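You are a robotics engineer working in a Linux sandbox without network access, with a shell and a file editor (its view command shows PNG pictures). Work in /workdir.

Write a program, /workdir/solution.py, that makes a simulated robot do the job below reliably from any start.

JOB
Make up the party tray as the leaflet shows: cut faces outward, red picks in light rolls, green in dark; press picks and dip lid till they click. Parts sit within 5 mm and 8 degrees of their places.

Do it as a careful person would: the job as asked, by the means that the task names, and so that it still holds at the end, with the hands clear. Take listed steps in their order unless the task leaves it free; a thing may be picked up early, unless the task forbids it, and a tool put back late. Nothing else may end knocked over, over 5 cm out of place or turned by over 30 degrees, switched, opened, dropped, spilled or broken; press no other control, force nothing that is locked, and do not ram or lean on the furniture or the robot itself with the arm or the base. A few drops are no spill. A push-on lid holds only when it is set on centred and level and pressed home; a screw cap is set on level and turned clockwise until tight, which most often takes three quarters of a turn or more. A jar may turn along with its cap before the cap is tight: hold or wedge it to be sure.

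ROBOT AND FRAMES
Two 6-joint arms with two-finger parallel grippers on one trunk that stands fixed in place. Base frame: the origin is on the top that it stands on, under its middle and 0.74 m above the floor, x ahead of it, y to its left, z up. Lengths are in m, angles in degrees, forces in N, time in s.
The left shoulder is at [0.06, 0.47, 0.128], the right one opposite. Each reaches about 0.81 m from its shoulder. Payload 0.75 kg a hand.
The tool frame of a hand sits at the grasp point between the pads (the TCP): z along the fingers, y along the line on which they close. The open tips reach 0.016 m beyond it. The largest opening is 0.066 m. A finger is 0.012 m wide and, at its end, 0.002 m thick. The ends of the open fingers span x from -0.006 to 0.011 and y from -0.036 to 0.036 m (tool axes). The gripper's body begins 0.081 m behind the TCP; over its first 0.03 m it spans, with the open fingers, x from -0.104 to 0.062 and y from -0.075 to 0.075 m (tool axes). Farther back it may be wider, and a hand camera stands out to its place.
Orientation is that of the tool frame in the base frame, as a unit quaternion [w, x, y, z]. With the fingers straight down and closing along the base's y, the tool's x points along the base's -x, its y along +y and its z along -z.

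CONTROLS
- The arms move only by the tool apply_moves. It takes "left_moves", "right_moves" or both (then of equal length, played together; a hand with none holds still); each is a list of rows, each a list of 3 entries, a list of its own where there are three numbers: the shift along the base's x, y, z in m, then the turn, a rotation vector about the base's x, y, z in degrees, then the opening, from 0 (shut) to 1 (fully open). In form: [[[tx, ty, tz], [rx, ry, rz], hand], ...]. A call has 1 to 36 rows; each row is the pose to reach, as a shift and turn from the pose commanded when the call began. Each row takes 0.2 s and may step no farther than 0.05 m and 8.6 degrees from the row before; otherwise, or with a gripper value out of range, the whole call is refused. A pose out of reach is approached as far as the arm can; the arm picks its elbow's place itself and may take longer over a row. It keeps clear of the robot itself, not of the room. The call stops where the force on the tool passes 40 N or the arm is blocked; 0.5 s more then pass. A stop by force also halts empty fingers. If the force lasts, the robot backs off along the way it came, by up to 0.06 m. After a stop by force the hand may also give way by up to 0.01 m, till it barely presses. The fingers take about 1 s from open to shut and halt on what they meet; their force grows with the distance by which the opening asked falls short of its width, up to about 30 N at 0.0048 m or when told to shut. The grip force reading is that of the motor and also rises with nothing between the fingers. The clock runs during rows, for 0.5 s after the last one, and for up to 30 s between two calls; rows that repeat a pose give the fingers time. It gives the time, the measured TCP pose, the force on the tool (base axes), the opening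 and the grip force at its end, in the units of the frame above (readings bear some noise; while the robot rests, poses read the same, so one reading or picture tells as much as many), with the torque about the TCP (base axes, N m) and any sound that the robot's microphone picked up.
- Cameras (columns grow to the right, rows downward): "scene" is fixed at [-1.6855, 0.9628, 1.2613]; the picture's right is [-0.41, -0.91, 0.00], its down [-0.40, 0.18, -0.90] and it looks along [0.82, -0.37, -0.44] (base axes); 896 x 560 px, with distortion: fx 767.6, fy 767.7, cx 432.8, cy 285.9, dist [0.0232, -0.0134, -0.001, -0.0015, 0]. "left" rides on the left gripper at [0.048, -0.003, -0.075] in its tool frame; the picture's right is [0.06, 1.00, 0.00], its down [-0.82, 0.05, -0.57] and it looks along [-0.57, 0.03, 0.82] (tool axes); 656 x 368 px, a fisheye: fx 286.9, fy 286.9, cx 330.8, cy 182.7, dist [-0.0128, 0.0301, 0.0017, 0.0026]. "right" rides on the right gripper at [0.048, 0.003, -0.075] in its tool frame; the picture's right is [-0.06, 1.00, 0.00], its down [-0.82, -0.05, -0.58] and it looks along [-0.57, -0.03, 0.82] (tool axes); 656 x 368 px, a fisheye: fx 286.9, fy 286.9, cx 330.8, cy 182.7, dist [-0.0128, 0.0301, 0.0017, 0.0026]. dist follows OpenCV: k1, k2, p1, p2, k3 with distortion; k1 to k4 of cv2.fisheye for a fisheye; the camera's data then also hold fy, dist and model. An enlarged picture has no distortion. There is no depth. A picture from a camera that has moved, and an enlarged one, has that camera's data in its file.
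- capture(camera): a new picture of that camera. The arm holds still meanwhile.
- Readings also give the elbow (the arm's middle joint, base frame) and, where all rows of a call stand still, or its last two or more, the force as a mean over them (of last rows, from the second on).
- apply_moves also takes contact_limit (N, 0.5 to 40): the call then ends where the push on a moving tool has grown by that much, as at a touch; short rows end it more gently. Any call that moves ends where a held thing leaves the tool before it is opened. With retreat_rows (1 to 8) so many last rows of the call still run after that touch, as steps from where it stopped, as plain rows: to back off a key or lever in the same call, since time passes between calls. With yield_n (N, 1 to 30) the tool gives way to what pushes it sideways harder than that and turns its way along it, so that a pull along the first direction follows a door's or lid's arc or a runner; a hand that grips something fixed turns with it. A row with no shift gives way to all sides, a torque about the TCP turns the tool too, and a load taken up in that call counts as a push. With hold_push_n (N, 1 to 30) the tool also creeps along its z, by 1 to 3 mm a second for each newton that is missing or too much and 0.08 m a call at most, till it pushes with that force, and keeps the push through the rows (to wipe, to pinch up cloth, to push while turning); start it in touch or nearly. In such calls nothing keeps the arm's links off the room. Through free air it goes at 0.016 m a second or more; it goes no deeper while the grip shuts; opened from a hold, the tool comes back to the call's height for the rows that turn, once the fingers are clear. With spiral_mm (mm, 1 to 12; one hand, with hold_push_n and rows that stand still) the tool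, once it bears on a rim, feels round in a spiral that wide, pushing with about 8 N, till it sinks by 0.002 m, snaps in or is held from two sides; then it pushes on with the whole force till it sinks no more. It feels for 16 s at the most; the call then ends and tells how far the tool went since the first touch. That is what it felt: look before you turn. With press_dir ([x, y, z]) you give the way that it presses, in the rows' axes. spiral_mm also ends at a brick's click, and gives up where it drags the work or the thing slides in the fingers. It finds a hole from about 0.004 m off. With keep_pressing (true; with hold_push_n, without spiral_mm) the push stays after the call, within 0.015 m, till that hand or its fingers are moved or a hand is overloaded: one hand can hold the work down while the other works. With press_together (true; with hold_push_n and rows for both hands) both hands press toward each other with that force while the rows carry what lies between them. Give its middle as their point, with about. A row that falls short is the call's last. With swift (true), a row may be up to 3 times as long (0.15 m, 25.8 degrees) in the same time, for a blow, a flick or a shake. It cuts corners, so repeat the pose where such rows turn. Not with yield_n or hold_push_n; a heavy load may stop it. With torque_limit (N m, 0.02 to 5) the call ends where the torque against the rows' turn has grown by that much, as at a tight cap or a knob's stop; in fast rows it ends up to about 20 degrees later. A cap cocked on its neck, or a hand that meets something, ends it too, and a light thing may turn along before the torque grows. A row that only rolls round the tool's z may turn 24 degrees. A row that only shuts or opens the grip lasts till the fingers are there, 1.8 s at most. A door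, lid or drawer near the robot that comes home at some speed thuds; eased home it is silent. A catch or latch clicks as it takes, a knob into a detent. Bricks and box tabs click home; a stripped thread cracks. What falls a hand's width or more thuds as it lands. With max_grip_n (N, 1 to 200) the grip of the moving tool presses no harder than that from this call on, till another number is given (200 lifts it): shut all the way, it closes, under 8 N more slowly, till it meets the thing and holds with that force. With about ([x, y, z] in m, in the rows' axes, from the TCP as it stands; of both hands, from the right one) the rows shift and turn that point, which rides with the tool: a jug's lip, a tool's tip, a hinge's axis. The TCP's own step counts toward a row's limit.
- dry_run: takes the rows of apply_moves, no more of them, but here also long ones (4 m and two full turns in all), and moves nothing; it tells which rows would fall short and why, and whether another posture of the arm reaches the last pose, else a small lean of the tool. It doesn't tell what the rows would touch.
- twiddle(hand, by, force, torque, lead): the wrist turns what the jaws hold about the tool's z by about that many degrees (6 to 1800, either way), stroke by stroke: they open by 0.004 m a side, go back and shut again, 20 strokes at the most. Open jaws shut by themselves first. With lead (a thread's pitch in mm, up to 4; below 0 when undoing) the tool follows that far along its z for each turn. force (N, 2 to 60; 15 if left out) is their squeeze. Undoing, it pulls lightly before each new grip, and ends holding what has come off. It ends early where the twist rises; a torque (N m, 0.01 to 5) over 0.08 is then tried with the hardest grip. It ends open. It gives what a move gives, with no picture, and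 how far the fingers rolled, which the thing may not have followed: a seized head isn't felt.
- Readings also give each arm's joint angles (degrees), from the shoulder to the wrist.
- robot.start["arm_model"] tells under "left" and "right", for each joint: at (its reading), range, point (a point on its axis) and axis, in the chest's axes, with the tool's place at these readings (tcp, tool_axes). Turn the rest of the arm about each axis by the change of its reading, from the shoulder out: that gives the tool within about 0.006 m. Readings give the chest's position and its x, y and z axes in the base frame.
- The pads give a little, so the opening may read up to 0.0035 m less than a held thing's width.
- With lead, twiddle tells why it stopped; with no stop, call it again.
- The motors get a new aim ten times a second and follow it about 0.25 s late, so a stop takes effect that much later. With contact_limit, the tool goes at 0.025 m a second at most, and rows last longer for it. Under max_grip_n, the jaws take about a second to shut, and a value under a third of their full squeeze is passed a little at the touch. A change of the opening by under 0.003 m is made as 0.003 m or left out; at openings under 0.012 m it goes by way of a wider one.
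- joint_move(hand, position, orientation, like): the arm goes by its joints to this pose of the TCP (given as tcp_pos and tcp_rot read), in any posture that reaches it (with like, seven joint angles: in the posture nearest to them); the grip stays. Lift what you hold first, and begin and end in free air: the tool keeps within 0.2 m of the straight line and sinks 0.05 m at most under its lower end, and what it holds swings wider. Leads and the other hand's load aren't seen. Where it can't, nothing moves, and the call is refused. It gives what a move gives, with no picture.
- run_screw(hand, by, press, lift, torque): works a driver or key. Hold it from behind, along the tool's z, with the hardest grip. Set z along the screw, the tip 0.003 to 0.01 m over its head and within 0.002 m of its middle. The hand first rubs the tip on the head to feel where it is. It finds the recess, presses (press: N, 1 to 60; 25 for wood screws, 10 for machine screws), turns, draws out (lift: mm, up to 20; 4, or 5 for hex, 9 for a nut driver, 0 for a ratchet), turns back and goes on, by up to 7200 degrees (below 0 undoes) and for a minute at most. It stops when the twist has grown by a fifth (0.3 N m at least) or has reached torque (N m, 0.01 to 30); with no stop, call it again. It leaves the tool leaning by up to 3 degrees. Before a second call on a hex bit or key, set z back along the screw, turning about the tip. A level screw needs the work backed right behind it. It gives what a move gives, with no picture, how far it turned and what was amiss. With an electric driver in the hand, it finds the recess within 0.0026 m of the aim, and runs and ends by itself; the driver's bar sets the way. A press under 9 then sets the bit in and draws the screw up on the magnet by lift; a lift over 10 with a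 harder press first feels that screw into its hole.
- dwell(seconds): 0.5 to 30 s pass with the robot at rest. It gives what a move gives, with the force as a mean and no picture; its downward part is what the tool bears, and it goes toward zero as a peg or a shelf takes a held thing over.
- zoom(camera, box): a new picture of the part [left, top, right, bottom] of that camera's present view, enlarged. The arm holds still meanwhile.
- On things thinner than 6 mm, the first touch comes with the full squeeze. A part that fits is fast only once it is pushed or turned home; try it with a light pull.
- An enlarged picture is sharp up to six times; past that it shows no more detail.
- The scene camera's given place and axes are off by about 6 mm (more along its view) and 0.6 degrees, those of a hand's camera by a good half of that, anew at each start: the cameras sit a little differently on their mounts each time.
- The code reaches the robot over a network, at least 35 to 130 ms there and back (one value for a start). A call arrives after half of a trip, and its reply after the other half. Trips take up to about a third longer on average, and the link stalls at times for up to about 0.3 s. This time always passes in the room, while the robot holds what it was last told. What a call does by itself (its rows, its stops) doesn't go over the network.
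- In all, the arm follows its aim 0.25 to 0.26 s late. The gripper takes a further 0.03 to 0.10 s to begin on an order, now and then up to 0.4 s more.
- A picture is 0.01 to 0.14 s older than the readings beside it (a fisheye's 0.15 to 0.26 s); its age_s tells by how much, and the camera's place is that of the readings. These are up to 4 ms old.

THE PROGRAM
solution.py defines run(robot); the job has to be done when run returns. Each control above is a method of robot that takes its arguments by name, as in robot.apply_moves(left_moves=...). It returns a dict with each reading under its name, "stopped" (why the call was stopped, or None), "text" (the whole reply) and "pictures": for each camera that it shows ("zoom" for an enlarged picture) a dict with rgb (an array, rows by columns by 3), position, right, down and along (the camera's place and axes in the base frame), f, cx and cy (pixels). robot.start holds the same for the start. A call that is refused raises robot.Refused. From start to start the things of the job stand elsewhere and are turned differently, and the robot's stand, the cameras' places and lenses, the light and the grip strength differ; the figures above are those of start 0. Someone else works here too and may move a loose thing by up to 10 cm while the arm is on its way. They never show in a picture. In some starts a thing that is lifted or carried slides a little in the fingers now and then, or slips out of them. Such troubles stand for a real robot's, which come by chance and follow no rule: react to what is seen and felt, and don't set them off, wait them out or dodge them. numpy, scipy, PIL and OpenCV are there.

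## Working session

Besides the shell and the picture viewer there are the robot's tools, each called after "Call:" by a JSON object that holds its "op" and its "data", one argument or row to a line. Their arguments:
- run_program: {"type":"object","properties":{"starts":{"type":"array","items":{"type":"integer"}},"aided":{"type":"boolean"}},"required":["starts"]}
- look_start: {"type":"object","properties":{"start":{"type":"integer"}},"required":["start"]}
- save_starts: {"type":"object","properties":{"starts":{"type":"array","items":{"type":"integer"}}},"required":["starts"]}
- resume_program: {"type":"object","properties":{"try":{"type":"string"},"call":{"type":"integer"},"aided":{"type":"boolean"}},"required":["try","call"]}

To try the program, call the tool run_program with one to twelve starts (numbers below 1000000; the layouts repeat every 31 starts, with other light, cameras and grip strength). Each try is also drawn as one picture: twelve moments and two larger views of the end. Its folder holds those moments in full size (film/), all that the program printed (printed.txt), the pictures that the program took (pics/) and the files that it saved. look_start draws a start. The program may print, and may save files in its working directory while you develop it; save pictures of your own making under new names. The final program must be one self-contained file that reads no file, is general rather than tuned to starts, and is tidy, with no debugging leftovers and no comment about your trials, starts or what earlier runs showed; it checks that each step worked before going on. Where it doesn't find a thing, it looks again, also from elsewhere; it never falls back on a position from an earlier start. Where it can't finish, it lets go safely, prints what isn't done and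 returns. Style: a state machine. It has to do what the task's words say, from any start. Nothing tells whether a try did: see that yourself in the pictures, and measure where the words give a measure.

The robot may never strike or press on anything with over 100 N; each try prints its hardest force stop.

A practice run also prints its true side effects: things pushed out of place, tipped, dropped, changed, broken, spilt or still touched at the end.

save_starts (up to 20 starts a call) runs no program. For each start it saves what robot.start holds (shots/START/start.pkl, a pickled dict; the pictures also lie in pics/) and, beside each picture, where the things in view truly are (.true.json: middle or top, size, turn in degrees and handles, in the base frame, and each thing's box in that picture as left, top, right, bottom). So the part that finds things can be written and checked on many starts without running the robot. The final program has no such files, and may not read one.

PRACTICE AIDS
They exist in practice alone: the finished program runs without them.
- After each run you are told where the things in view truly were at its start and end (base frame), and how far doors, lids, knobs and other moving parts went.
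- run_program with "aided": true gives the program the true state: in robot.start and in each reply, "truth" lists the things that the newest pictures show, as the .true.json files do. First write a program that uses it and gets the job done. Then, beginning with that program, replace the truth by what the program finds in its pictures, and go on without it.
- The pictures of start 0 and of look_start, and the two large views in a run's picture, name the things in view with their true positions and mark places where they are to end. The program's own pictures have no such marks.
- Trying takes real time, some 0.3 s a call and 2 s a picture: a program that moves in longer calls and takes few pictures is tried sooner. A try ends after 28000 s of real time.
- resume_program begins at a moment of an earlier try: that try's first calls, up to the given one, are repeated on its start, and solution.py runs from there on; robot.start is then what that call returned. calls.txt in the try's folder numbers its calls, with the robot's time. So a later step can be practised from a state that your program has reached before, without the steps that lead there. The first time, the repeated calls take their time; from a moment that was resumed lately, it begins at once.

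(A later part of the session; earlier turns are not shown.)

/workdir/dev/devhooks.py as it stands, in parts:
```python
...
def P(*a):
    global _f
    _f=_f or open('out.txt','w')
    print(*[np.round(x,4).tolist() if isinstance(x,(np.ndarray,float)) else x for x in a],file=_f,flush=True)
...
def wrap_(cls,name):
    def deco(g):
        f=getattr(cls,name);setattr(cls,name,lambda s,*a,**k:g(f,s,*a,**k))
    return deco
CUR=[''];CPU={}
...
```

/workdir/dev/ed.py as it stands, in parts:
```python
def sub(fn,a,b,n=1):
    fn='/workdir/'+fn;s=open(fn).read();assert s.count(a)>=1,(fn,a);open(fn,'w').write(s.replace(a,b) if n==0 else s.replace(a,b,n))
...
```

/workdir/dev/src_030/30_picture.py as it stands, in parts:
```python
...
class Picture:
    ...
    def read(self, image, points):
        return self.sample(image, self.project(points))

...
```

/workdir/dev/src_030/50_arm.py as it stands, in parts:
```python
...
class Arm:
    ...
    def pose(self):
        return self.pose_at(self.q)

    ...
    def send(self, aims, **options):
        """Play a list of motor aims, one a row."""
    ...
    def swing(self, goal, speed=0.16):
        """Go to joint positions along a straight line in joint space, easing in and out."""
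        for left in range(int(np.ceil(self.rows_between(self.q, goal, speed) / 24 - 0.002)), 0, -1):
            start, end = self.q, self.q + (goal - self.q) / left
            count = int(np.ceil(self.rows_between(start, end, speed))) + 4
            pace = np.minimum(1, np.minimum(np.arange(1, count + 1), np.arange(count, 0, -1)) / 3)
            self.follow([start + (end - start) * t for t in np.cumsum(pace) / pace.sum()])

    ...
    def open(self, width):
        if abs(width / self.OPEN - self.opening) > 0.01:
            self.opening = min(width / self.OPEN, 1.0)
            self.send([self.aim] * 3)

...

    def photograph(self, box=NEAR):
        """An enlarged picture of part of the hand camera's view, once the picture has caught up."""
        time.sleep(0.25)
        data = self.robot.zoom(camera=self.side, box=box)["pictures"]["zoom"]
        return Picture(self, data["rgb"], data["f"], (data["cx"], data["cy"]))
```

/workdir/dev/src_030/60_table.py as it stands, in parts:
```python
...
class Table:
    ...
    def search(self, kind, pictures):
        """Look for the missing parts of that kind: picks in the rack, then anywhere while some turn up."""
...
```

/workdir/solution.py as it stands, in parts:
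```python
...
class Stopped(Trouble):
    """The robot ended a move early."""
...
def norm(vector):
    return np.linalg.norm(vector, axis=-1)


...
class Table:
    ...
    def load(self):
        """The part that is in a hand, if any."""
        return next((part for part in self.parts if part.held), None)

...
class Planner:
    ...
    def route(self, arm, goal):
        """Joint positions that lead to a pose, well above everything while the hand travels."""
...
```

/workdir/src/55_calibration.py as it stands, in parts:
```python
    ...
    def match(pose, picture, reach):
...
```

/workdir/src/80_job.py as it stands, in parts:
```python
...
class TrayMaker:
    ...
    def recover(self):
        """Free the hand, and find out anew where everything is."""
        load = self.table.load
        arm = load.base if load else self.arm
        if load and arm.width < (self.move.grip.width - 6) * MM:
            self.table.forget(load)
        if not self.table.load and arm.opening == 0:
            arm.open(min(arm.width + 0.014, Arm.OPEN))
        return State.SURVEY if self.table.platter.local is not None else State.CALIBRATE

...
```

```bash
cd /workdir && python3 - <<'EOF'
import glob,re,numpy as np,pickle
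for g in sorted(glob.glob('runs/0[23]*_start*/out.txt')):
    if int(g[5:8])<23: continue
    st=None;held=None;rows=[]
    for l in open(g):
        m=re.match(r'([A-Z_]+) #(\d+) t(\d+)',l)
        if m: st=m.group(1);n=m.group(2)
        if l.startswith('====='):
            held=re.match(r'===== #\d+ (\w+ \w+) (\w)',l);side=held.group(2);held=held.group(1);w=None
            if 'roll' in held: rows.append([side,0,0])
        if l.startswith('   width') and 'roll' in held: rows[-1][1]=float(l.split()[1])
        m=re.match(r'   fit (\w+ \w+) ([\d.]+)/(\d+) (\[.*\])',l)
        if m and st in('CARRY','LINE_UP') and m.group(1)==held and 'roll' in held: rows[-1][2]+=eval(m.group(4))[2]
    print(g[5:16],'  '.join(f'{s}{w*1e3:.1f}:{d:+5.1f}' for s,w,d in rows if w))
EOF
grep -n -A9 "^## 15[3-9] \|^## 16[0-6] " runs/030_start42/texts.txt | grep "##\|width\|finger_force\|clock" | cut -c1-150 | paste - - - - | head -20
```

```text
023_start31 l41.6: -1.3  l43.5: +0.3  l48.3: -1.0  l43.8: +0.8  l43.2: +0.4  l43.4: -0.8
023_start33 
023_start37 
023_start38 
023_start43 
023_start47 l44.2: +1.0  l43.9: +0.4  l44.2: +0.8  r44.1: +1.0  l44.3: +1.2  r43.9: -1.1  l44.2: +0.8
023_start50 
023_start53 l45.1: +2.1  l44.4: +1.7  l49.5: -0.9  l44.6: +1.6  l43.7: -0.6  l43.7: +1.0
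023_start54 l43.2: +0.2  l43.0: -0.2  l42.1: -2.5  r42.3: -1.8  l43.0: -0.4  l43.2: +0.5  l43.3: -0.4  r43.2: +1.7
023_start58 l43.3: +0.0  l43.1: +0.3  l48.3: -0.9  l43.1: +0.0  l43.0: +0.7  l42.8: -0.1
024_start33 l44.5: +1.3  l43.7: +0.3  l44.9: +2.1  r43.3: +0.4  l44.9: +1.6  l42.8: +0.0  l44.9: +0.7
024_start37 l44.4: +1.2  l44.4: +1.7  l49.6: -0.3  l44.8: +1.9  l44.4: +2.2  l44.8: +1.1
024_start38 l42.8: -1.7  l43.0: -1.3
024_start43 l44.5: -1.8  l43.8: -2.6  l49.0: -0.9  l43.7: -2.6  l44.0: -0.2  l43.7: -0.2
024_start50 l44.0: +1.3  l44.8: +1.6  l50.0: +0.6  l44.8: +1.7  l44.8: -0.1
025_start38 
028_start38 l48.9: -1.1  r42.6: +0.0  l43.5: +0.5  l43.0: -0.7  l44.3: +1.3
029_start50 l47.0: +0.4
030_start40 l44.7: -3.5  l44.5: +1.3  l43.2: +0.6  r43.3: +0.5  l44.5: +1.9  l44.8: -0.3  l43.0: -3.9
030_start41 l43.4: -6.4  l44.2: +1.2  l49.7: -0.1  l44.2: -8.1  l43.8: +0.8  l43.8: +0.8
030_start42 l45.1: +1.9  l44.2:-10.2  l49.2: +0.0  l43.7: +1.4  l44.4: +1.6  l42.6: -0.5
030_start44 l43.1: -0.4  l42.8: +0.4  l47.8: -1.0  l43.9: +0.7  l43.6: -0.8  l42.6: -0.8
030_start45 l44.6: -4.4  l43.0: -2.6  l44.2: -1.6  r43.4: +0.5  l42.7: -0.6  r43.7: +1.0  l43.0: -5.7  l42.6: -6.0
031_start46 l43.6: +0.5  l43.0: -1.0  l49.5: -0.3  r44.1: +0.6  l42.8: -0.3  l43.2: -0.8  l44.6: -0.8
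031_start48 l44.3: +1.3  l43.0: -2.3  l49.2: -0.9  l41.9: -2.4  l44.2: +0.0  l43.8: -0.2
031_start49 l43.8: +1.1  l43.6: +0.2  l42.8: -1.1  r44.0: +0.6  l43.6: +1.0  l43.6: +0.1  l43.0: +0.1  r42.0: -2.4
031_start51 l44.4: +1.4  l44.9: +1.1  l43.2: -0.2  r43.3: +0.5  l44.1: +0.8  l44.9: +0.0  l44.9: +2.1  r43.9: +1.0
031_start52 l42.9: +0.0  l43.3: -0.2  l42.9: -0.5  r43.7: +0.5  l42.9: -0.3  l42.9: +0.9  l43.3: +0.9
824:## 153 zoom {'camera': 'left', 'box': [150, 0, 510, 200]}	825:## 154 apply_moves {'left_moves': (5, [-0.0009, -0.0026, -0.0283], 1.0)}	826-clock: 359.4	830-left_gripper_width: 0.066
831-left_finger_force: 0.1	832:## 155 zoom {'camera': 'left', 'box': [150, 0, 510, 200]}	833:## 156 apply_moves {'left_moves': (7, [0.0007, 0.002, -0.025], 1.0)}	834-clock: 362.0
838-left_gripper_width: 0.066	839-left_finger_force: 0.0	840:## 157 apply_moves {'left_moves': (5, [-0.0003, -0.0021, 0.001], 1.0)}	841-clock: 363.6
845-left_gripper_width: 0.066	846-left_finger_force: 0.2	847:## 158 apply_moves {'left_moves': (4, [0.0, 0.0, 0.0], 0.0), 'max_grip_n': 4}	848-clock: 366.9
853-left_gripper_width: 0.0442	854-left_finger_force: 4.6	855:## 159 apply_moves {'left_moves': (4, [0.0, 0.0, 0.0], 0.0), 'max_grip_n': 6}	856-clock: 368.4
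861-left_gripper_width: 0.0442	862-left_finger_force: 4.7	863:## 160 apply_moves {'left_moves': (7, [0.0017, -0.0002, 0.0295], 0.0)}	864-clock: 370.4
868-left_gripper_width: 0.0442	869-left_finger_force: 4.5	870:## 161 apply_moves {'left_moves': (7, [-0.0032, 0.0014, 0.0587], 0.0)}	871-clock: 372.6
875-left_gripper_width: 0.0442	876-left_finger_force: 4.6	877:## 162 apply_moves {'left_moves': (27, [0.1323, -0.3475, 0.0131], 0.0)}	878-clock: 378.8
882-left_gripper_width: 0.0442	883-left_finger_force: 4.7	884:## 163 apply_moves {'left_moves': (6, [0.0024, 0.0018, -0.0161], 0.0)}	885-clock: 380.6
889-left_gripper_width: 0.0442	890-left_finger_force: 4.4	891:## 164 zoom {'camera': 'left', 'box': [150, 0, 510, 200]}	892:## 165 apply_moves {'left_moves': (7, [0.0016, -0.0009, -0.054], 0.0)}
893-clock: 383.5	897-left_gripper_width: 0.0442	898-left_finger_force: 4.6	899:## 166 apply_moves {'left_moves': (4, [-0.0004, -0.0006, -0.0112], 0.0)}
900-clock: 385.0	904-left_gripper_width: 0.0442	905-left_finger_force: 3.9	906-## 167 apply_moves {'left_moves': (5, [-0.0008, -0.0003, 0.0012], 0.0)}
907-clock: 386.6			
```

```bash
cd /workdir && cat > dev/g1.py <<'EOF'
import glob,re,numpy as np,pickle,sys
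for g in sorted(glob.glob('/workdir/runs/0[23]*_start*/out.txt')):
    run=g.split('/')[3]
    if int(run[:3])<int(sys.argv[1]): continue
    T=open(g.replace('out.txt','texts.txt')).read().split('## ')[1:];C={}
    for t in T:
        n=int(t.split()[0]);w=re.search(r'gripper_width: ([\d.]+)',t);f=re.search(r'finger_force: ([-\d.]+)',t)
        C[n]=(t.split('\n')[0],w and float(w.group(1)),f and float(f.group(1)))
    st=None;held=None;rows=[]
    for l in open(g):
        m=re.match(r'([A-Z_]+) #(\d+) t(\d+)',l)
        if m:
            st=m.group(1);n=int(m.group(2))
            if st=='CARRY' and 'roll' in held and 'max_grip' in C[n-1][0]:
                a=max(k for k in range(n-8,n) if 'max_grip' not in C[k][0])+1
                rows.append([[C[k][1:] for k in range(a,n+1)],0])
        if l.startswith('====='): held=re.match(r'===== #\d+ (\w+ \w+)',l).group(1)
        m=re.match(r'   fit (\w+ \w+) ([\d.]+)/(\d+) (\[.*\])',l)
        if m and st in('CARRY','LINE_UP') and m.group(1)==held and 'roll' in held and rows: rows[-1][1]+=eval(m.group(4))[2]
    if rows: print(run,' | '.join('>'.join(f'{f:.1f}' for w,f in c[:-1])+f' {(c[0][0]-c[-1][0])*1e3:.1f} {d:+.0f}' for c,d in rows))
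EOF
python3 dev/g1.py 23
```

```text
023_start31 7.5>6.4 1.3 -1 | 4.5>3.6 1.0 +0 | 0.2>4.2 -0.6 -1 | 4.1>3.4 0.0 +1 | 0.6>4.0 -0.6 +0 | 4.7>4.3 0.1 -1
023_start47 4.1>5.0 0.9 +1 | 3.4>4.7 1.1 +0 | 3.4>4.6 1.9 +1 | 3.4>5.2 2.0 +1 | 3.2>3.9 5.4 +1 | 2.7>4.2 1.5 -1 | 2.9>3.7 4.0 +1
023_start53 3.3>3.7 1.6 +2 | 4.7>4.5 0.2 +2 | 3.2>4.1 1.6 -1 | 3.4>5.0 3.5 +2 | 5.8>5.2 0.2 -1 | 3.8>5.5 1.6 +1
023_start54 3.5>3.6 0.1 +0 | 4.4>4.6 0.3 -0 | 6.3>5.5 0.9 -2 | 4.9>4.8 0.5 -2 | 1.5>3.9 3.5 -0 | 5.7>4.2 1.2 +0 | 3.8>3.9 0.0 -0 | 3.2>3.6 1.3 +2
023_start58 2.3>5.3 1.9 +0 | 3.1>4.2 0.9 +0 | 2.3>5.0 1.4 -1 | 3.1>4.6 0.9 +0 | 3.1>4.7 1.9 +1 | 3.6>3.4 6.3 -0
024_start33 3.5>3.9 4.6 +1 | 4.9>4.9 0.0 +0 | 3.6>4.2 0.0 +2 | 6.1>5.5 0.1 +0 | 3.9>3.7 -0.2 +2 | 10.8>6.8 -0.3 +0 | 3.7>4.1 -0.2 +1
024_start37 2.2>4.4 1.5 +1 | 3.9>4.4 0.7 +2 | 2.8>4.0 1.8 -0 | 3.6>4.6 0.3 +2 | 4.1>4.0 0.7 +2 | 3.6>4.3 0.3 +1
024_start38 0.3>6.4 0.7 -2 | 3.8>3.3 1.7 -1
024_start43 2.5>4.3 1.8 -2 | 3.8>5.3 2.0 -3 | 3.3>5.4 2.2 -1 | 3.1>5.7 1.9 -3 | 2.6>5.3 2.1 -0 | 3.5>5.4 1.9 -0
024_start50 3.5>3.9 2.6 +1 | 4.1>3.9 0.0 +2 | 2.9>3.5 1.1 +1 | 4.1>3.9 0.0 +2 | 4.2>4.2 0.0 -0Traceback (most recent call last):
  File "/workdir/dev/g1.py", line 5, in <module>
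    T=open(g.replace('out.txt','texts.txt')).read().split('## ')[1:];C={}
      ~~~~^^^^^^^^^^^^^^^^^^^^^^^^^^^^^^^^^^
FileNotFoundError: [Errno 2] No such file or directory: '/workdir/runs/025_start38/texts.txt'
```

```bash
cd /workdir && python3 dev/g1.py 30; grep -h -A40 "max_grip_n': 6" runs/031_start46/texts.txt | head -30
```

```text
030_start40 2.9>4.4 0.7 -4 | 4.1>4.1 0.8 +1 | 11.7>6.8 -0.2 +1 | 0.5>6.0 -0.6 +0 | 3.0>4.3 2.1 +2 | 3.6>3.9 0.0 -0 | 1.4>6.6 -0.7 -4
030_start41 3.0>5.4 -0.6 -6 | 2.9>4.1 1.8 +1 | 4.4>4.6 -0.2 -0 | 4.0>4.0 0.8 -8 | 5.1>4.3 0.1 +1 | 4.9>3.9 0.0 +1
030_start42 3.6>3.7 0.0 +2 | 4.6>4.7 0.0 -10 | 3.2>5.0 1.4 +0 | 2.9>5.6 -0.9 +1 | 2.2>3.3 2.5 +2 | 7.3>6.7 1.1 -0
030_start44 3.0>4.4 2.1 -0 | 2.6>4.9 -0.8 +0 | 3.2>5.0 1.5 -1 | 3.6>3.2 0.0 +1 | 4.0>4.3 0.0 -1 | 2.7>5.0 2.0 -1
030_start45 2.4>4.2 2.1 -4 | 7.9>6.2 -0.6 -3 | 3.6>3.8 0.8 -2 | 3.3>5.3 1.9 +0 | 6.7>5.9 -0.3 -1 | 2.8>4.4 1.6 +1 | 3.0>5.4 6.0 -6 | 11.3>6.6 0.4 -6
031_start46 2.7>5.6 1.9 +0 | 4.4>5.4 1.8 -1 | 2.2>4.0 1.6 -0 | 3.9>4.4 0.5 +1 | 13.4>5.6 0.0 -0 | 2.8>3.9 1.6 -1 | 3.0>4.1 0.9 -1
031_start48 2.8>4.0 0.9 +1 | 5.1>4.8 0.0 -2 | 2.4>3.4 1.9 -1 | 10.0>6.6 0.3 -2 | 3.7>3.8 0.0 +0 | 1.5>4.5 5.0 -0
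031_start49 3.1>3.2 3.0 +1 | 3.3>4.4 0.8 +0 | 3.6>5.3 1.8 -1 | 2.2>3.6 0.0 +1 | 4.0>3.9 0.2 +1 | 3.4>4.2 0.8 +0 | 3.4>4.5 1.4 +0 | 6.8>6.4 -0.8 -2
031_start51 2.5>4.8 2.1 +1 | 2.9>4.0 1.7 +1 | 3.5>5.9 -0.4 -0 | 6.9>5.8 0.5 +0 | 2.9>5.3 1.5 +1 | 1.9>4.5 2.5 +0 | 3.3>3.2 3.1 +2 | 5.2>4.9 0.0 +1
031_start52 3.3>4.6 4.8 +0 | 3.4>4.1 0.7 -0 | 3.0>4.2 1.1 -0 | 3.2>4.8 6.3 +0 | 3.4>4.4 1.1 -0 | 2.9>4.6 1.9 +1 | 2.2>4.2 1.8 +1
## 106 apply_moves {'left_moves': (4, [0.0, 0.0, 0.0], 0.0), 'max_grip_n': 6}
clock: 252.2
left_tcp_pos: [0.5003, 0.225, 0.0541]
left_force: [4.1, -2.4, 6.1]
left_mean force: [1.94, -1.22, 4.73]
left_wrist_torque: [0.04, 0.2, -0.04]
left_gripper_width: 0.0437
left_finger_force: 5.6
## 107 apply_moves {'left_moves': (7, [0.002, -0.001, 0.0398], 0.0)}
clock: 254.2
left_tcp_pos: [0.5006, 0.2252, 0.0769]
left_force: [1.0, -1.5, -4.6]
left_wrist_torque: [-0.02, -0.2, -0.01]
left_gripper_width: 0.0436
left_finger_force: 5.1
## 108 apply_moves {'left_moves': (7, [-0.0026, 0.0014, 0.0583], 0.0)}
clock: 256.4
left_tcp_pos: [0.4999, 0.2256, 0.1354]
left_force: [1.7, 0.1, -3.9]
left_wrist_torque: [-0.04, -0.21, -0.01]
left_gripper_width: 0.0436
left_finger_force: 5.4
## 109 apply_moves {'left_moves': (22, [-0.23, -0.2349, -0.0009], 0.0)}
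clock: 261.4
left_tcp_pos: [0.2714, -0.0092, 0.1494]
left_force: [-1.7, 3.4, -0.8]
left_wrist_torque: [0.03, 0.05, 0.02]
left_gripper_width: 0.0436
left_finger_force: 5.5
## 110 apply_moves {'left_moves': (6, [0.0033, 0.0019, -0.0169], 0.0)}
```

```bash
cd /workdir && cat build.sh && cat >> dev/devhooks.py <<'EOF'
FAULTS=[]   # (name fragment, nth carry of such a part, share of the way)
_cnt=Counter();_drop=[None]
@wrap_(TrayMaker,'carry')
def _(f,s):
    for key in {k for k,_,_ in FAULTS if k in s.part.name}:
        _cnt[key]+=1
        for k,n,frac in FAULTS:
            if k==key and n==_cnt[key]: _drop[0]=frac
    return f(s)
@wrap_(TrayMaker,'go')
def _(f,s,arm,pose):
    if _drop[0] is None or CUR[0]!='carry': return f(s,arm,pose)
    frac,_drop[0]=_drop[0],None;qs=s.planner.route(arm,pose)
    if frac>0:
        big=int(np.argmax([norm(b-a) for a,b in zip([arm.q]+qs,qs)]))
        for q in qs[:big]: arm.swing(q)
        arm.swing(arm.q+(qs[big]-arm.q)*frac)
    P('XXXXX DROP',s.part.name,s.part.pose[:3,3].round(3))
    arm.open(min(arm.width+.012,.066));arm.opening=0.0
    raise Stopped('dropped on purpose')
EOF
cat > /tmp/e.py <<'EOF'
exec(open('/workdir/dev/ed.py').read())
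sub('src/80_job.py','''        arm = load.base if load else self.arm
        if load and''','''        arm = load.base if load else self.arm
        arm.wait()
        if load and''')
sub('src/50_arm.py','''    def photograph(''','''    def wait(self):
        """Stand still for as long as fingers that have lost their load take to shut."""
        self.send([self.aim] * 10)

    def photograph(''')
EOF
python3 /tmp/e.py; ./build.sh dev && echo "FAULTS=[('lid',1,0),('roll',2,0),('roll',5,.5),('pick',1,0),('pick',4,.5)]" >> solution.py
```

```text
#!/bin/bash
# ./build.sh            final file
# ./build.sh dev [ckpt [STATE]]   with the tracer (optionally resuming from a checkpoint)
cd /workdir
if [ -n "$1" ]; then cat src/[0-9]*.py dev/devhooks.py > solution.py
  [ -n "$2" ] && echo "RESUME='$2'" >> solution.py
  [ -n "$3" ] && echo "FIRST='$3'" >> solution.py
else cat src/[0-9]*.py > solution.py; fi
python3 -m py_compile solution.py
```

Call:
{"op": "run_program", "data": {
  "starts": [55,56,57,59]
}}

```text
start 55: the program ran to its end; ended at 1670 s after 705 calls; force stops 0; side effects: none; picture: runs/032_start55/film.png
truly, at the start (base frame, m): party platter middle [0.388, -0.008, 0.008], turned -88.0 degrees; ham hoagie portion middle [0.567, 0.391, 0.028], turned 156.0 degrees; turkey hoagie portion middle [0.432, 0.418, 0.038], turned -173.0 degrees; ham hoagie portion middle [0.181, 0.357, 0.034], turned -140.0 degrees; turkey hoagie portion middle [0.253, 0.197, 0.038], turned -3.0 degrees; ham hoagie portion middle [0.181, 0.063, 0.028], turned -110.0 degrees; turkey hoagie portion middle [0.497, 0.293, 0.038], turned 66.0 degrees; honey mustard dip middle [0.572, -0.307, 0.02], turned 52.0 degrees; bead pick middle [0.48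, -0.266, 0.046], turned -96.0 degrees; bead pick middle [0.475, -0.308, 0.046], turned -96.0 degrees; bead pick middle [0.466, -0.391, 0.046], turned -96.0 degrees; bead pick middle [0.471, -0.349, 0.046], turned -96.0 degrees; bead pick middle [0.461, -0.433, 0.046], turned -96.0 degrees; bead pick middle [0.457, -0.475, 0.046], turned -96.0 degrees; dip lid middle [0.394, -0.419, 0.015], turned 82.0 degrees; cutting board middle [0.372, 0.313, 0.005], turned -88.0 degrees
truly, at the end (base frame, m): party platter middle [0.388, -0.008, 0.008], turned -88.0 degrees; ham hoagie portion middle [0.431, 0.067, 0.032], turned 152.0 degrees; turkey hoagie portion middle [0.342, 0.064, 0.032], turned 32.0 degrees; ham hoagie portion middle [0.436, -0.084, 0.032], turned 32.0 degrees; turkey hoagie portion middle [0.476, -0.006, 0.032], turned 91.0 degrees; ham hoagie portion middle [0.302, -0.012, 0.032], turned 92.0 degrees; turkey hoagie portion middle [0.348, -0.086, 0.032], turned -29.0 degrees; honey mustard dip middle [0.389, -0.008, 0.024], turned 12.0 degrees; bead pick middle [0.436, -0.084, 0.066], turned -12.0 degrees; bead pick middle [0.478, -0.309, 0.046], turned -96.0 degrees; bead pick middle [0.302, -0.012, 0.066], turned -63.0 degrees; bead pick middle [0.473, -0.35, 0.046], turned -96.0 degrees; bead pick middle [0.494, -0.183, 0.004], turned -149.0 degrees; bead pick middle [0.459, -0.476, 0.046], turned -96.0 degrees; dip lid middle [0.389, -0.008, 0.042], turned -87.0 degrees; cutting board middle [0.355, -0.358, 0.016], turned -96.0 degrees
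Not done: 1 x red pick, 3 x green pick (no red pick is found that can be gripped and put in its place).

start 56: the program ran to its end; ended at 1092 s after 444 calls; force stops 0; side effects: none; picture: runs/032_start56/film.png
truly, at the start (base frame, m): party platter middle [0.39, -0.01, 0.008], turned -90.0 degrees; ham hoagie portion middle [0.16, 0.339, 0.035], turned -76.0 degrees; turkey hoagie portion middle [0.225, 0.471, 0.034], turned -20.0 degrees; ham hoagie portion middle [0.402, 0.49, 0.033], turned -3.0 degrees; turkey hoagie portion middle [0.359, 0.26, 0.038], turned 99.0 degrees; ham hoagie portion middle [0.194, 0.115, 0.028], turned -66.0 degrees; turkey hoagie portion middle [0.521, 0.277, 0.034], turned -141.0 degrees; honey mustard dip middle [0.347, -0.231, 0.03], turned -13.0 degrees; bead pick middle [0.483, -0.228, 0.046], turned -89.0 degrees; dip lid middle [0.419, -0.353, 0.015], turned 26.0 degrees; cutting board middle [0.338, 0.318, 0.005], turned -85.0 degrees; cutting board middle [0.369, -0.333, 0.016], turned -89.0 degrees; leaflet middle [0.65, -0.01, 0.133], turned -90.0 degrees
truly, at the end (base frame, m): party platter middle [0.39, -0.01, 0.008], turned -90.0 degrees; ham hoagie portion middle [0.294, -0.019, 0.088], turned 14.0 degrees; turkey hoagie portion middle [0.225, 0.471, 0.034], turned -20.0 degrees; ham hoagie portion middle [0.434, 0.066, 0.032], turned 150.0 degrees; turkey hoagie portion middle [0.423, 0.233, 0.038], turned 101.0 degrees; ham hoagie portion middle [0.302, -0.011, 0.032], turned -90.0 degrees; turkey hoagie portion middle [0.521, 0.277, 0.034], turned -141.0 degrees; honey mustard dip middle [0.391, -0.009, 0.024], turned 27.0 degrees; bead pick middle [0.483, -0.228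, 0.046], turned -89.0 degrees; bead pick middle [0.483, -0.27, 0.046], turned -89.0 degrees; bead pick middle [0.484, -0.354, 0.046], turned -89.0 degrees; bead pick middle [0.484, -0.312, 0.046], turned -89.0 degrees; dip lid middle [0.391, -0.009, 0.042], turned -81.0 degrees; cutting board middle [0.338, 0.318, 0.005], turned -85.0 degrees; cutting board middle [0.369, -0.333, 0.016], turned -89.0 degrees
Not done: 2 x light roll, 3 x dark roll, 3 x red pick, 3 x green pick (no light roll is found that can be gripped and put in its place).

start 57: the program ran to its end; ended at 1110 s after 433 calls; force stops 0; side effects: pt portion2 on the floor; picture: runs/032_start57/film.png
truly, at the start (base frame, m): party platter middle [0.39, -0.01, 0.008], turned -90.0 degrees; ham hoagie portion middle [0.24, 0.466, 0.035], turned 149.0 degrees; turkey hoagie portion middle [0.423, 0.391, 0.038], turned -31.0 degrees; ham hoagie portion middle [0.545, 0.354, 0.034], turned -128.0 degrees; turkey hoagie portion middle [0.35, 0.226, 0.038], turned -26.0 degrees; ham hoagie portion middle [0.381, 0.477, 0.033], turned -1.0 degrees; turkey hoagie portion middle [0.335, 0.362, 0.038], turned -113.0 degrees; honey mustard dip middle [0.279, -0.218, 0.03], turned -111.0 degrees; bead pick middle [0.439, -0.21, 0.046], turned -87.0 degrees; bead pick middle [0.44, -0.252, 0.046], turned -87.0 degrees; bead pick middle [0.444, -0.336, 0.046], turned -87.0 degrees; bead pick middle [0.442, -0.294, 0.046], turned -87.0 degrees; bead pick middle [0.446, -0.378, 0.046], turned -87.0 degrees; bead pick middle [0.448, -0.42, 0.046], turned -87.0 degrees; dip lid middle [0.237, -0.392, 0.015], turned 24.0 degrees; cutting board middle [0.363, 0.315, 0.005], turned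 -88.0 degrees
truly, at the end (base frame, m): party platter middle [0.39, -0.01, 0.008], turned -90.0 degrees; ham hoagie portion middle [0.302, -0.012, 0.032], turned -90.0 degrees; turkey hoagie portion middle [0.423, 0.391, 0.038], turned -31.0 degrees; ham hoagie portion middle [0.86, 0.638, -0.712], turned -28.0 degrees; turkey hoagie portion middle [0.35, 0.226, 0.038], turned -26.0 degrees; ham hoagie portion middle [0.436, 0.065, 0.032], turned -30.0 degrees; turkey hoagie portion middle [0.335, 0.362, 0.038], turned -113.0 degrees; honey mustard dip middle [0.391, -0.009, 0.024], turned 70.0 degrees; bead pick middle [0.44, -0.21, 0.046], turned -87.0 degrees; bead pick middle [0.441, -0.252, 0.046], turned -88.0 degrees; bead pick middle [0.445, -0.336, 0.046], turned -88.0 degrees; bead pick middle [0.443, -0.294, 0.046], turned -87.0 degrees; bead pick middle [0.447, -0.378, 0.046], turned -87.0 degrees; bead pick middle [0.449, -0.419, 0.046], turned -87.0 degrees; dip lid middle [0.391, -0.009, 0.042], turned -160.0 degrees; cutting board middle [0.328, -0.319, 0.016], turned -87.0 degrees
Not done: 1 x light roll, 3 x dark roll, 3 x red pick, 3 x green pick (no light roll is found that can be gripped and put in its place).

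start 59: the program ran to its end; ended at 1743 s after 754 calls; force stops 0; side effects: none; picture: runs/032_start59/film.png
truly, at the start (base frame, m): party platter middle [0.374, 0.003, 0.008], turned -87.0 degrees; ham hoagie portion middle [0.204, 0.467, 0.038], turned 131.0 degrees; turkey hoagie portion middle [0.301, 0.39, 0.038], turned 31.0 degrees; ham hoagie portion middle [0.572, 0.381, 0.028], turned -31.0 degrees; turkey hoagie portion middle [0.216, 0.214, 0.038], turned -96.0 degrees; ham hoagie portion middle [0.177, 0.329, 0.033], turned -149.0 degrees; turkey hoagie portion middle [0.453, 0.316, 0.038], turned -38.0 degrees; honey mustard dip middle [0.321, -0.41, 0.03], turned -110.0 degrees; bead pick middle [0.469, -0.248, 0.046], turned -98.0 degrees; bead pick middle [0.463, -0.29, 0.046], turned -98.0 degrees; bead pick middle [0.452, -0.373, 0.046], turned -98.0 degrees; bead pick middle [0.458, -0.331, 0.046], turned -98.0 degrees; bead pick middle [0.447, -0.415, 0.046], turned -98.0 degrees; bead pick middle [0.441, -0.456, 0.046], turned -98.0 degrees; dip lid middle [0.403, -0.243, 0.015], turned 132.0 degrees; cutting board middle [0.341, -0.336, 0.016], turned -98.0 degrees
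truly, at the end (base frame, m): party platter middle [0.374, 0.003, 0.008], turned -88.0 degrees; ham hoagie portion middle [0.421, -0.073, 0.032], turned -147.0 degrees; turkey hoagie portion middle [0.326, 0.077, 0.032], turned 33.0 degrees; ham hoagie portion middle [0.288, -0.002, 0.032], turned -87.0 degrees; turkey hoagie portion middle [0.461, 0.007, 0.032], turned 93.0 degrees; ham hoagie portion middle [0.415, 0.079, 0.032], turned 153.0 degrees; turkey hoagie portion middle [0.333, -0.076, 0.032], turned -28.0 degrees; honey mustard dip middle [0.375, 0.002, 0.024], turned 63.0 degrees; bead pick middle [0.49, -0.11, 0.007], turned -38.0 degrees; bead pick middle [0.464, -0.29, 0.046], turned -98.0 degrees; bead pick middle [0.288, -0.002, 0.066], turned 64.0 degrees; bead pick middle [0.458, -0.332, 0.046], turned -98.0 degrees; bead pick middle [0.421, -0.073, 0.066], turned -180.0 degrees; bead pick middle [0.442, -0.456, 0.046], turned -98.0 degrees; dip lid middle [0.375, 0.002, 0.042], turned 16.0 degrees; cutting board middle [0.341, -0.336, 0.016], turned -98.0 degrees
Not done: 1 x red pick, 3 x green pick (no red pick is found that can be gripped and put in its place).
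```

```bash
cd /workdir && for s in 55 56 57 59; do echo "--- $s"; grep "=====\|XXXXX\|SETBACK\|missing\|lost\|>> [0-9]\|Traceback" runs/032_start$s/out.txt | cut -c1-170 | uniq; done
```

```text
--- 55
   platter [390.7, -8.4, 0.1, -0.0, 0.0, 1.6] missing []
===== #36 dip cup right at [0.572, -0.308, 0.019] tilt 5 grip 0 lean 5 cost 0.0 place 0
===== #60 dip lid right at [0.395, -0.42, 0.014] tilt 0 grip 0 lean 5 cost 0.7 place 1
XXXXX DROP dip lid [0.395, -0.42, 0.035]
!!!!! SETBACK #75 dropped on purpose
   platter [390.5, -8.3, 0.1, 0.0, 0.0, 1.5] missing []
===== #111 dip lid right at [0.395, -0.42, 0.015] tilt 0 grip 0 lean 5 cost 0.7 place 1
      >> 146 heard: snap
===== #151 light roll left at [0.183, 0.063, 0.027] tilt 0 grip 0 lean 0 cost 0.0 place 2
===== #177 light roll left at [0.57, 0.393, 0.027] tilt 1 grip 0 lean 0 cost 0.0 place 4
XXXXX DROP light roll [0.567, 0.394, 0.022]
!!!!! SETBACK #193 dropped on purpose
   platter [390.3, -8.5, 0.1, 0.1, 0.0, 1.5] missing []
===== #229 light roll left at [0.569, 0.393, 0.027] tilt 1 grip 0 lean 0 cost 0.0 place 4
===== #256 light roll left at [0.185, 0.358, 0.032] tilt 23 grip 2 lean -30 cost 3.0 place 3
===== #283 dark roll left at [0.498, 0.295, 0.035] tilt 0 grip 0 lean 0 cost 0.0 place 6
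XXXXX DROP dark roll [0.435, 0.176, 0.096]
!!!!! SETBACK #299 dropped on purpose
   platter [391.0, -8.3, -0.1, 0.0, 0.1, 1.5] missing []
===== #334 dark roll left at [0.435, 0.419, 0.035] tilt 1 grip 0 lean 0 cost 0.0 place 6
===== #360 dark roll left at [0.434, 0.165, 0.036] tilt 16 grip 0 lean -20 cost 0.4 place 7
===== #385 dark roll left at [0.256, 0.197, 0.038] tilt 2 grip 0 lean -25 cost 0.8 place 5
   platter [390.8, -8.4, -0.0, -0.1, -0.2, 1.4] missing []
===== #421 red pick right at [0.463, -0.432, 0.073] tilt 0 grip 0 lean 0 cost 0.0 place 8
XXXXX DROP red pick [0.462, -0.432, 0.048]
!!!!! SETBACK #432 dropped on purpose
   platter [390.6, -8.4, -0.4, 0.0, 0.0, 1.6] missing []
===== #467 red pick right at [0.471, -0.393, 0.072] tilt 0 grip 0 lean 0 cost 0.0 place 8
      >> 489 heard: snap
===== #493 red pick right at [0.485, -0.268, 0.072] tilt 0 grip 0 lean 0 cost 0.0 place 9
      >> 516 heard: snap
===== #520 red pick right at [0.464, -0.429, 0.071] tilt 0 grip 0 lean -30 cost 1.1 place 10
XXXXX DROP red pick [0.53, -0.221, 0.108]
      >> 533 heard: thud
!!!!! SETBACK #533 dropped on purpose
   platter [390.8, -8.4, -0.1, -0.2, 0.2, 1.7] missing []
!!!!! SETBACK #568 no red pick is found that can be gripped and put in its place
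   platter [390.4, -8.5, -0.2, 0.2, 0.1, 1.7] missing []
!!!!! SETBACK #602 no red pick is found that can be gripped and put in its place
   platter [390.6, -8.4, -0.1, 0.1, 0.1, 1.6] missing []
!!!!! SETBACK #636 no red pick is found that can be gripped and put in its place
   platter [390.9, -8.3, -0.1, 0.0, -0.1, 1.6] missing []
!!!!! SETBACK #670 no red pick is found that can be gripped and put in its place
   platter [390.7, -8.3, -0.3, 0.1, 0.0, 1.5] missing []
!!!!! SETBACK #704 no red pick is found that can be gripped and put in its place
--- 56
   platter [386.3, -14.1, 0.0, 0.0, 0.0, -0.1] missing []
===== #36 dip cup right at [0.343, -0.235, 0.031] tilt 4 grip 0 lean 0 cost 0.0 place 0
===== #62 dip lid right at [0.414, -0.356, 0.016] tilt 0 grip 0 lean 0 cost 0.7 place 1
XXXXX DROP dip lid [0.412, -0.357, 0.033]
!!!!! SETBACK #74 dropped on purpose
   platter [386.3, -14.3, 0.3, 0.1, -0.0, -0.2] missing []
===== #110 dip lid right at [0.411, -0.357, 0.016] tilt 0 grip 0 lean 0 cost 0.7 place 1
      >> 155 heard: snap
===== #160 light roll left at [0.191, 0.111, 0.028] tilt 1 grip 0 lean 0 cost 0.0 place 2
===== #183 light roll left at [0.404, 0.486, 0.032] tilt 14 grip 0 lean 0 cost 0.1 place 4
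XXXXX DROP light roll [0.401, 0.483, 0.032]
!!!!! SETBACK #197 dropped on purpose
      >> 199 stopped in row 3 (left hand): the held thing left the tool; the commanded pose is now the measured one
!!!!! SETBACK #199 the left arm stopped: stopped in row 3 (left hand): the held thing left the tool; the commanded pose is now the measured one
   lost dark roll [0.356, 0.256, 0.038]
   platter [386.2, -14.2, -0.0, 0.0, -0.1, -0.1] missing []
===== #234 light roll left at [0.403, 0.486, 0.032] tilt 12 grip 0 lean 0 cost 0.1 place 4
===== #261 light roll left at [0.157, 0.336, 0.034] tilt 17 grip 2 lean -30 cost 2.4 place 3
===== #262 light roll left at [0.157, 0.336, 0.034] tilt 17 grip 0 lean 5 cost 2.7 place [0.15, 0.0, 0.0]
===== #286 light roll right at [0.151, 0.0, 0.027] tilt 1 grip 0 lean 0 cost 0.0 place 3
XXXXX DROP light roll [0.293, -0.021, 0.094]
!!!!! SETBACK #306 dropped on purpose
   lost light roll [0.298, -0.015, 0.033]
   platter [386.0, -14.2, 0.3, 0.2, 0.1, -0.1] missing ['light roll', 'light roll']
!!!!! SETBACK #341 no light roll is found that can be gripped and put in its place
   platter [386.3, -14.3, 0.2, 0.0, -0.3, -0.5] missing ['light roll', 'light roll']
!!!!! SETBACK #375 no light roll is found that can be gripped and put in its place
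   platter [386.3, -14.1, -0.0, 0.1, -0.1, -0.1] missing ['light roll', 'light roll']
!!!!! SETBACK #409 no light roll is found that can be gripped and put in its place
   platter [386.1, -14.6, 0.2, 0.2, 0.1, -0.2] missing ['light roll', 'light roll']
!!!!! SETBACK #443 no light roll is found that can be gripped and put in its place
--- 57
   platter [392.8, -12.9, 0.1, -0.0, 0.0, -0.6] missing []
===== #36 dip cup right at [0.28, -0.219, 0.032] tilt 1 grip 0 lean 0 cost 0.0 place 0
===== #61 dip lid right at [0.236, -0.392, 0.015] tilt 0 grip 0 lean 5 cost 0.7 place 1
XXXXX DROP dip lid [0.236, -0.394, 0.034]
!!!!! SETBACK #74 dropped on purpose
   platter [392.8, -12.8, -0.3, -0.1, -0.1, -0.6] missing []
===== #111 dip lid right at [0.235, -0.393, 0.014] tilt 0 grip 0 lean 5 cost 0.7 place 1
      >> 144 heard: snap
===== #149 light roll left at [0.247, 0.466, 0.035] tilt 14 grip 0 lean -5 cost 0.1 place 2
===== #176 light roll left at [0.55, 0.35, 0.031] tilt 16 grip 0 lean -5 cost 0.1 place 4
XXXXX DROP light roll [0.545, 0.349, 0.029]
!!!!! SETBACK #189 dropped on purpose
      >> 202 heard: thud, thud
      >> 202 stopped in row 23 (left hand): the held thing left the tool; the commanded pose is now the measured one
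!!!!! SETBACK #202 the left arm stopped: stopped in row 23 (left hand): the held thing left the tool; the commanded pose is now the measured one
   platter [392.8, -12.9, -0.2, 0.0, -0.1, -0.6] missing ['light roll']
===== #238 light roll left at [0.388, 0.476, 0.033] tilt 14 grip 0 lean 0 cost 0.1 place 4
!!!!! SETBACK #262 no light roll is found that can be gripped and put in its place
!!!!! SETBACK #297 the light roll is not found
   platter [392.6, -12.9, -0.1, 0.0, -0.0, -0.6] missing ['light roll']
   platter [392.7, -12.8, -0.6, 0.1, -0.2, -0.6] missing ['light roll']
!!!!! SETBACK #330 no light roll is found that can be gripped and put in its place
   platter [392.6, -12.8, -0.2, -0.0, -0.1, -0.7] missing ['light roll']
!!!!! SETBACK #364 no light roll is found that can be gripped and put in its place
   platter [392.6, -12.6, -0.1, 0.0, -0.1, -0.6] missing ['light roll']
!!!!! SETBACK #398 no light roll is found that can be gripped and put in its place
   platter [392.7, -12.8, -0.2, -0.0, -0.1, -0.7] missing ['light roll']
!!!!! SETBACK #432 no light roll is found that can be gripped and put in its place
--- 59
   platter [372.9, -0.1, 0.1, -0.1, 0.1, 2.2] missing []
===== #36 dip cup right at [0.318, -0.412, 0.032] tilt 1 grip 0 lean 0 cost 0.0 place 0
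===== #60 dip lid right at [0.401, -0.247, 0.015] tilt 0 grip 0 lean 0 cost 0.7 place 1
XXXXX DROP dip lid [0.4, -0.246, 0.034]
!!!!! SETBACK #72 dropped on purpose
   platter [373.1, 0.1, 0.4, -0.1, -0.1, 2.3] missing []
===== #108 dip lid right at [0.399, -0.246, 0.016] tilt 0 grip 0 lean 5 cost 0.7 place 1
      >> 140 heard: snap
===== #145 light roll left at [0.575, 0.379, 0.025] tilt 3 grip 0 lean 0 cost 0.0 place 2
===== #170 light roll left at [0.178, 0.329, 0.031] tilt 17 grip 0 lean -10 cost 0.1 place 4
XXXXX DROP light roll [0.185, 0.334, 0.033]
!!!!! SETBACK #184 dropped on purpose
   platter [373.0, 0.1, 0.5, 0.0, 0.1, 2.3] missing []
===== #220 light roll left at [0.208, 0.467, 0.037] tilt 1 grip 0 lean 10 cost 0.2 place 4
      >> 228 left hand out of reach, approached as far as the arm can: row 3 (row 3: the arm would meet the robot's body; short by 0.007 m and 0.0 degrees)
!!!!! SETBACK #228 the left arm stopped: out of reach
   platter [373.0, 0.1, 0.1, -0.0, -0.1, 2.4] missing []
===== #263 light roll left at [0.207, 0.469, 0.037] tilt 1 grip 0 lean -10 cost 0.3 place 4
===== #265 light roll left at [0.207, 0.469, 0.037] tilt 1 grip 0 lean 20 cost 0.5 place 4
===== #266 light roll left at [0.207, 0.469, 0.037] tilt 1 grip 0 lean -20 cost 0.5 place 4
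===== #267 light roll left at [0.174, 0.35, 0.031] tilt 9 grip 0 lean 15 cost 0.6 place 4
===== #268 light roll left at [0.207, 0.469, 0.037] tilt 1 grip 0 lean 0 cost 0.7 place 4
===== #269 light roll left at [0.174, 0.35, 0.031] tilt 9 grip 0 lean -20 cost 0.8 place 4
===== #270 light roll left at [0.207, 0.469, 0.037] tilt 1 grip 2 lean 5 cost 1.5 place 4
===== #271 light roll left at [0.174, 0.35, 0.031] tilt 9 grip 2 lean 10 cost 1.6 place 4
===== #296 light roll left at [0.207, 0.469, 0.037] tilt 1 grip 2 lean -25 cost 2.8 place 3
===== #297 light roll left at [0.207, 0.469, 0.037] tilt 1 grip 2 lean 15 cost 4.3 place [0.15, 0.0, 0.0]
===== #298 light roll left at [0.207, 0.469, 0.037] tilt 1 grip 0 lean -30 cost 4.4 place [0.15, 0.0, 0.0]
===== #299 light roll left at [0.207, 0.469, 0.037] tilt 1 grip 2 lean -35 cost 4.6 place 3
===== #325 dark roll left at [0.455, 0.314, 0.034] tilt 0 grip 0 lean 0 cost 0.0 place 6
XXXXX DROP dark roll [0.412, 0.188, 0.099]
      >> 339 heard: thud
!!!!! SETBACK #339 dropped on purpose
   platter [373.1, 0.1, 0.1, -0.0, -0.1, 2.3] missing []
===== #374 dark roll left at [0.305, 0.389, 0.037] tilt 1 grip 0 lean 0 cost 0.0 place 6
===== #398 dark roll left at [0.41, 0.176, 0.033] tilt 20 grip 0 lean 15 cost 0.2 place 7
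===== #425 dark roll left at [0.217, 0.213, 0.037] tilt 1 grip 0 lean 15 cost 0.3 place 5
   platter [373.1, 1.0, -0.2, -0.1, 0.5, 1.7] missing []
===== #464 red pick right at [0.444, -0.417, 0.073] tilt 0 grip 0 lean 0 cost 0.0 place 8
XXXXX DROP red pick [0.443, -0.42, 0.048]
!!!!! SETBACK #477 dropped on purpose
   platter [373.1, -0.1, 0.2, -0.0, 0.0, 2.3] missing []
===== #512 red pick right at [0.444, -0.417, 0.073] tilt 0 grip 0 lean 0 cost 0.0 place 9
      >> 538 heard: snap
===== #542 red pick right at [0.449, -0.375, 0.073] tilt 0 grip 0 lean 0 cost 0.0 place 8
      >> 564 heard: snap
===== #568 red pick right at [0.467, -0.25, 0.073] tilt 0 grip 0 lean -30 cost 1.1 place 10
XXXXX DROP red pick [0.473, -0.105, 0.12]
      >> 582 heard: thud
!!!!! SETBACK #582 dropped on purpose
   platter [373.3, 0.1, -0.0, -0.0, -0.0, 2.3] missing []
!!!!! SETBACK #617 no red pick is found that can be gripped and put in its place
   platter [373.2, 0.3, -0.1, 0.1, 0.1, 2.4] missing []
!!!!! SETBACK #651 no red pick is found that can be gripped and put in its place
   platter [373.2, 0.1, 0.0, 0.1, -0.2, 2.3] missing []
!!!!! SETBACK #685 no red pick is found that can be gripped and put in its place
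   platter [373.3, 0.1, -0.2, 0.1, -0.1, 2.3] missing []
!!!!! SETBACK #719 no red pick is found that can be gripped and put in its place
   platter [372.9, 0.5, 0.0, 0.3, 0.1, 2.5] missing []
!!!!! SETBACK #753 no red pick is found that can be gripped and put in its place
```

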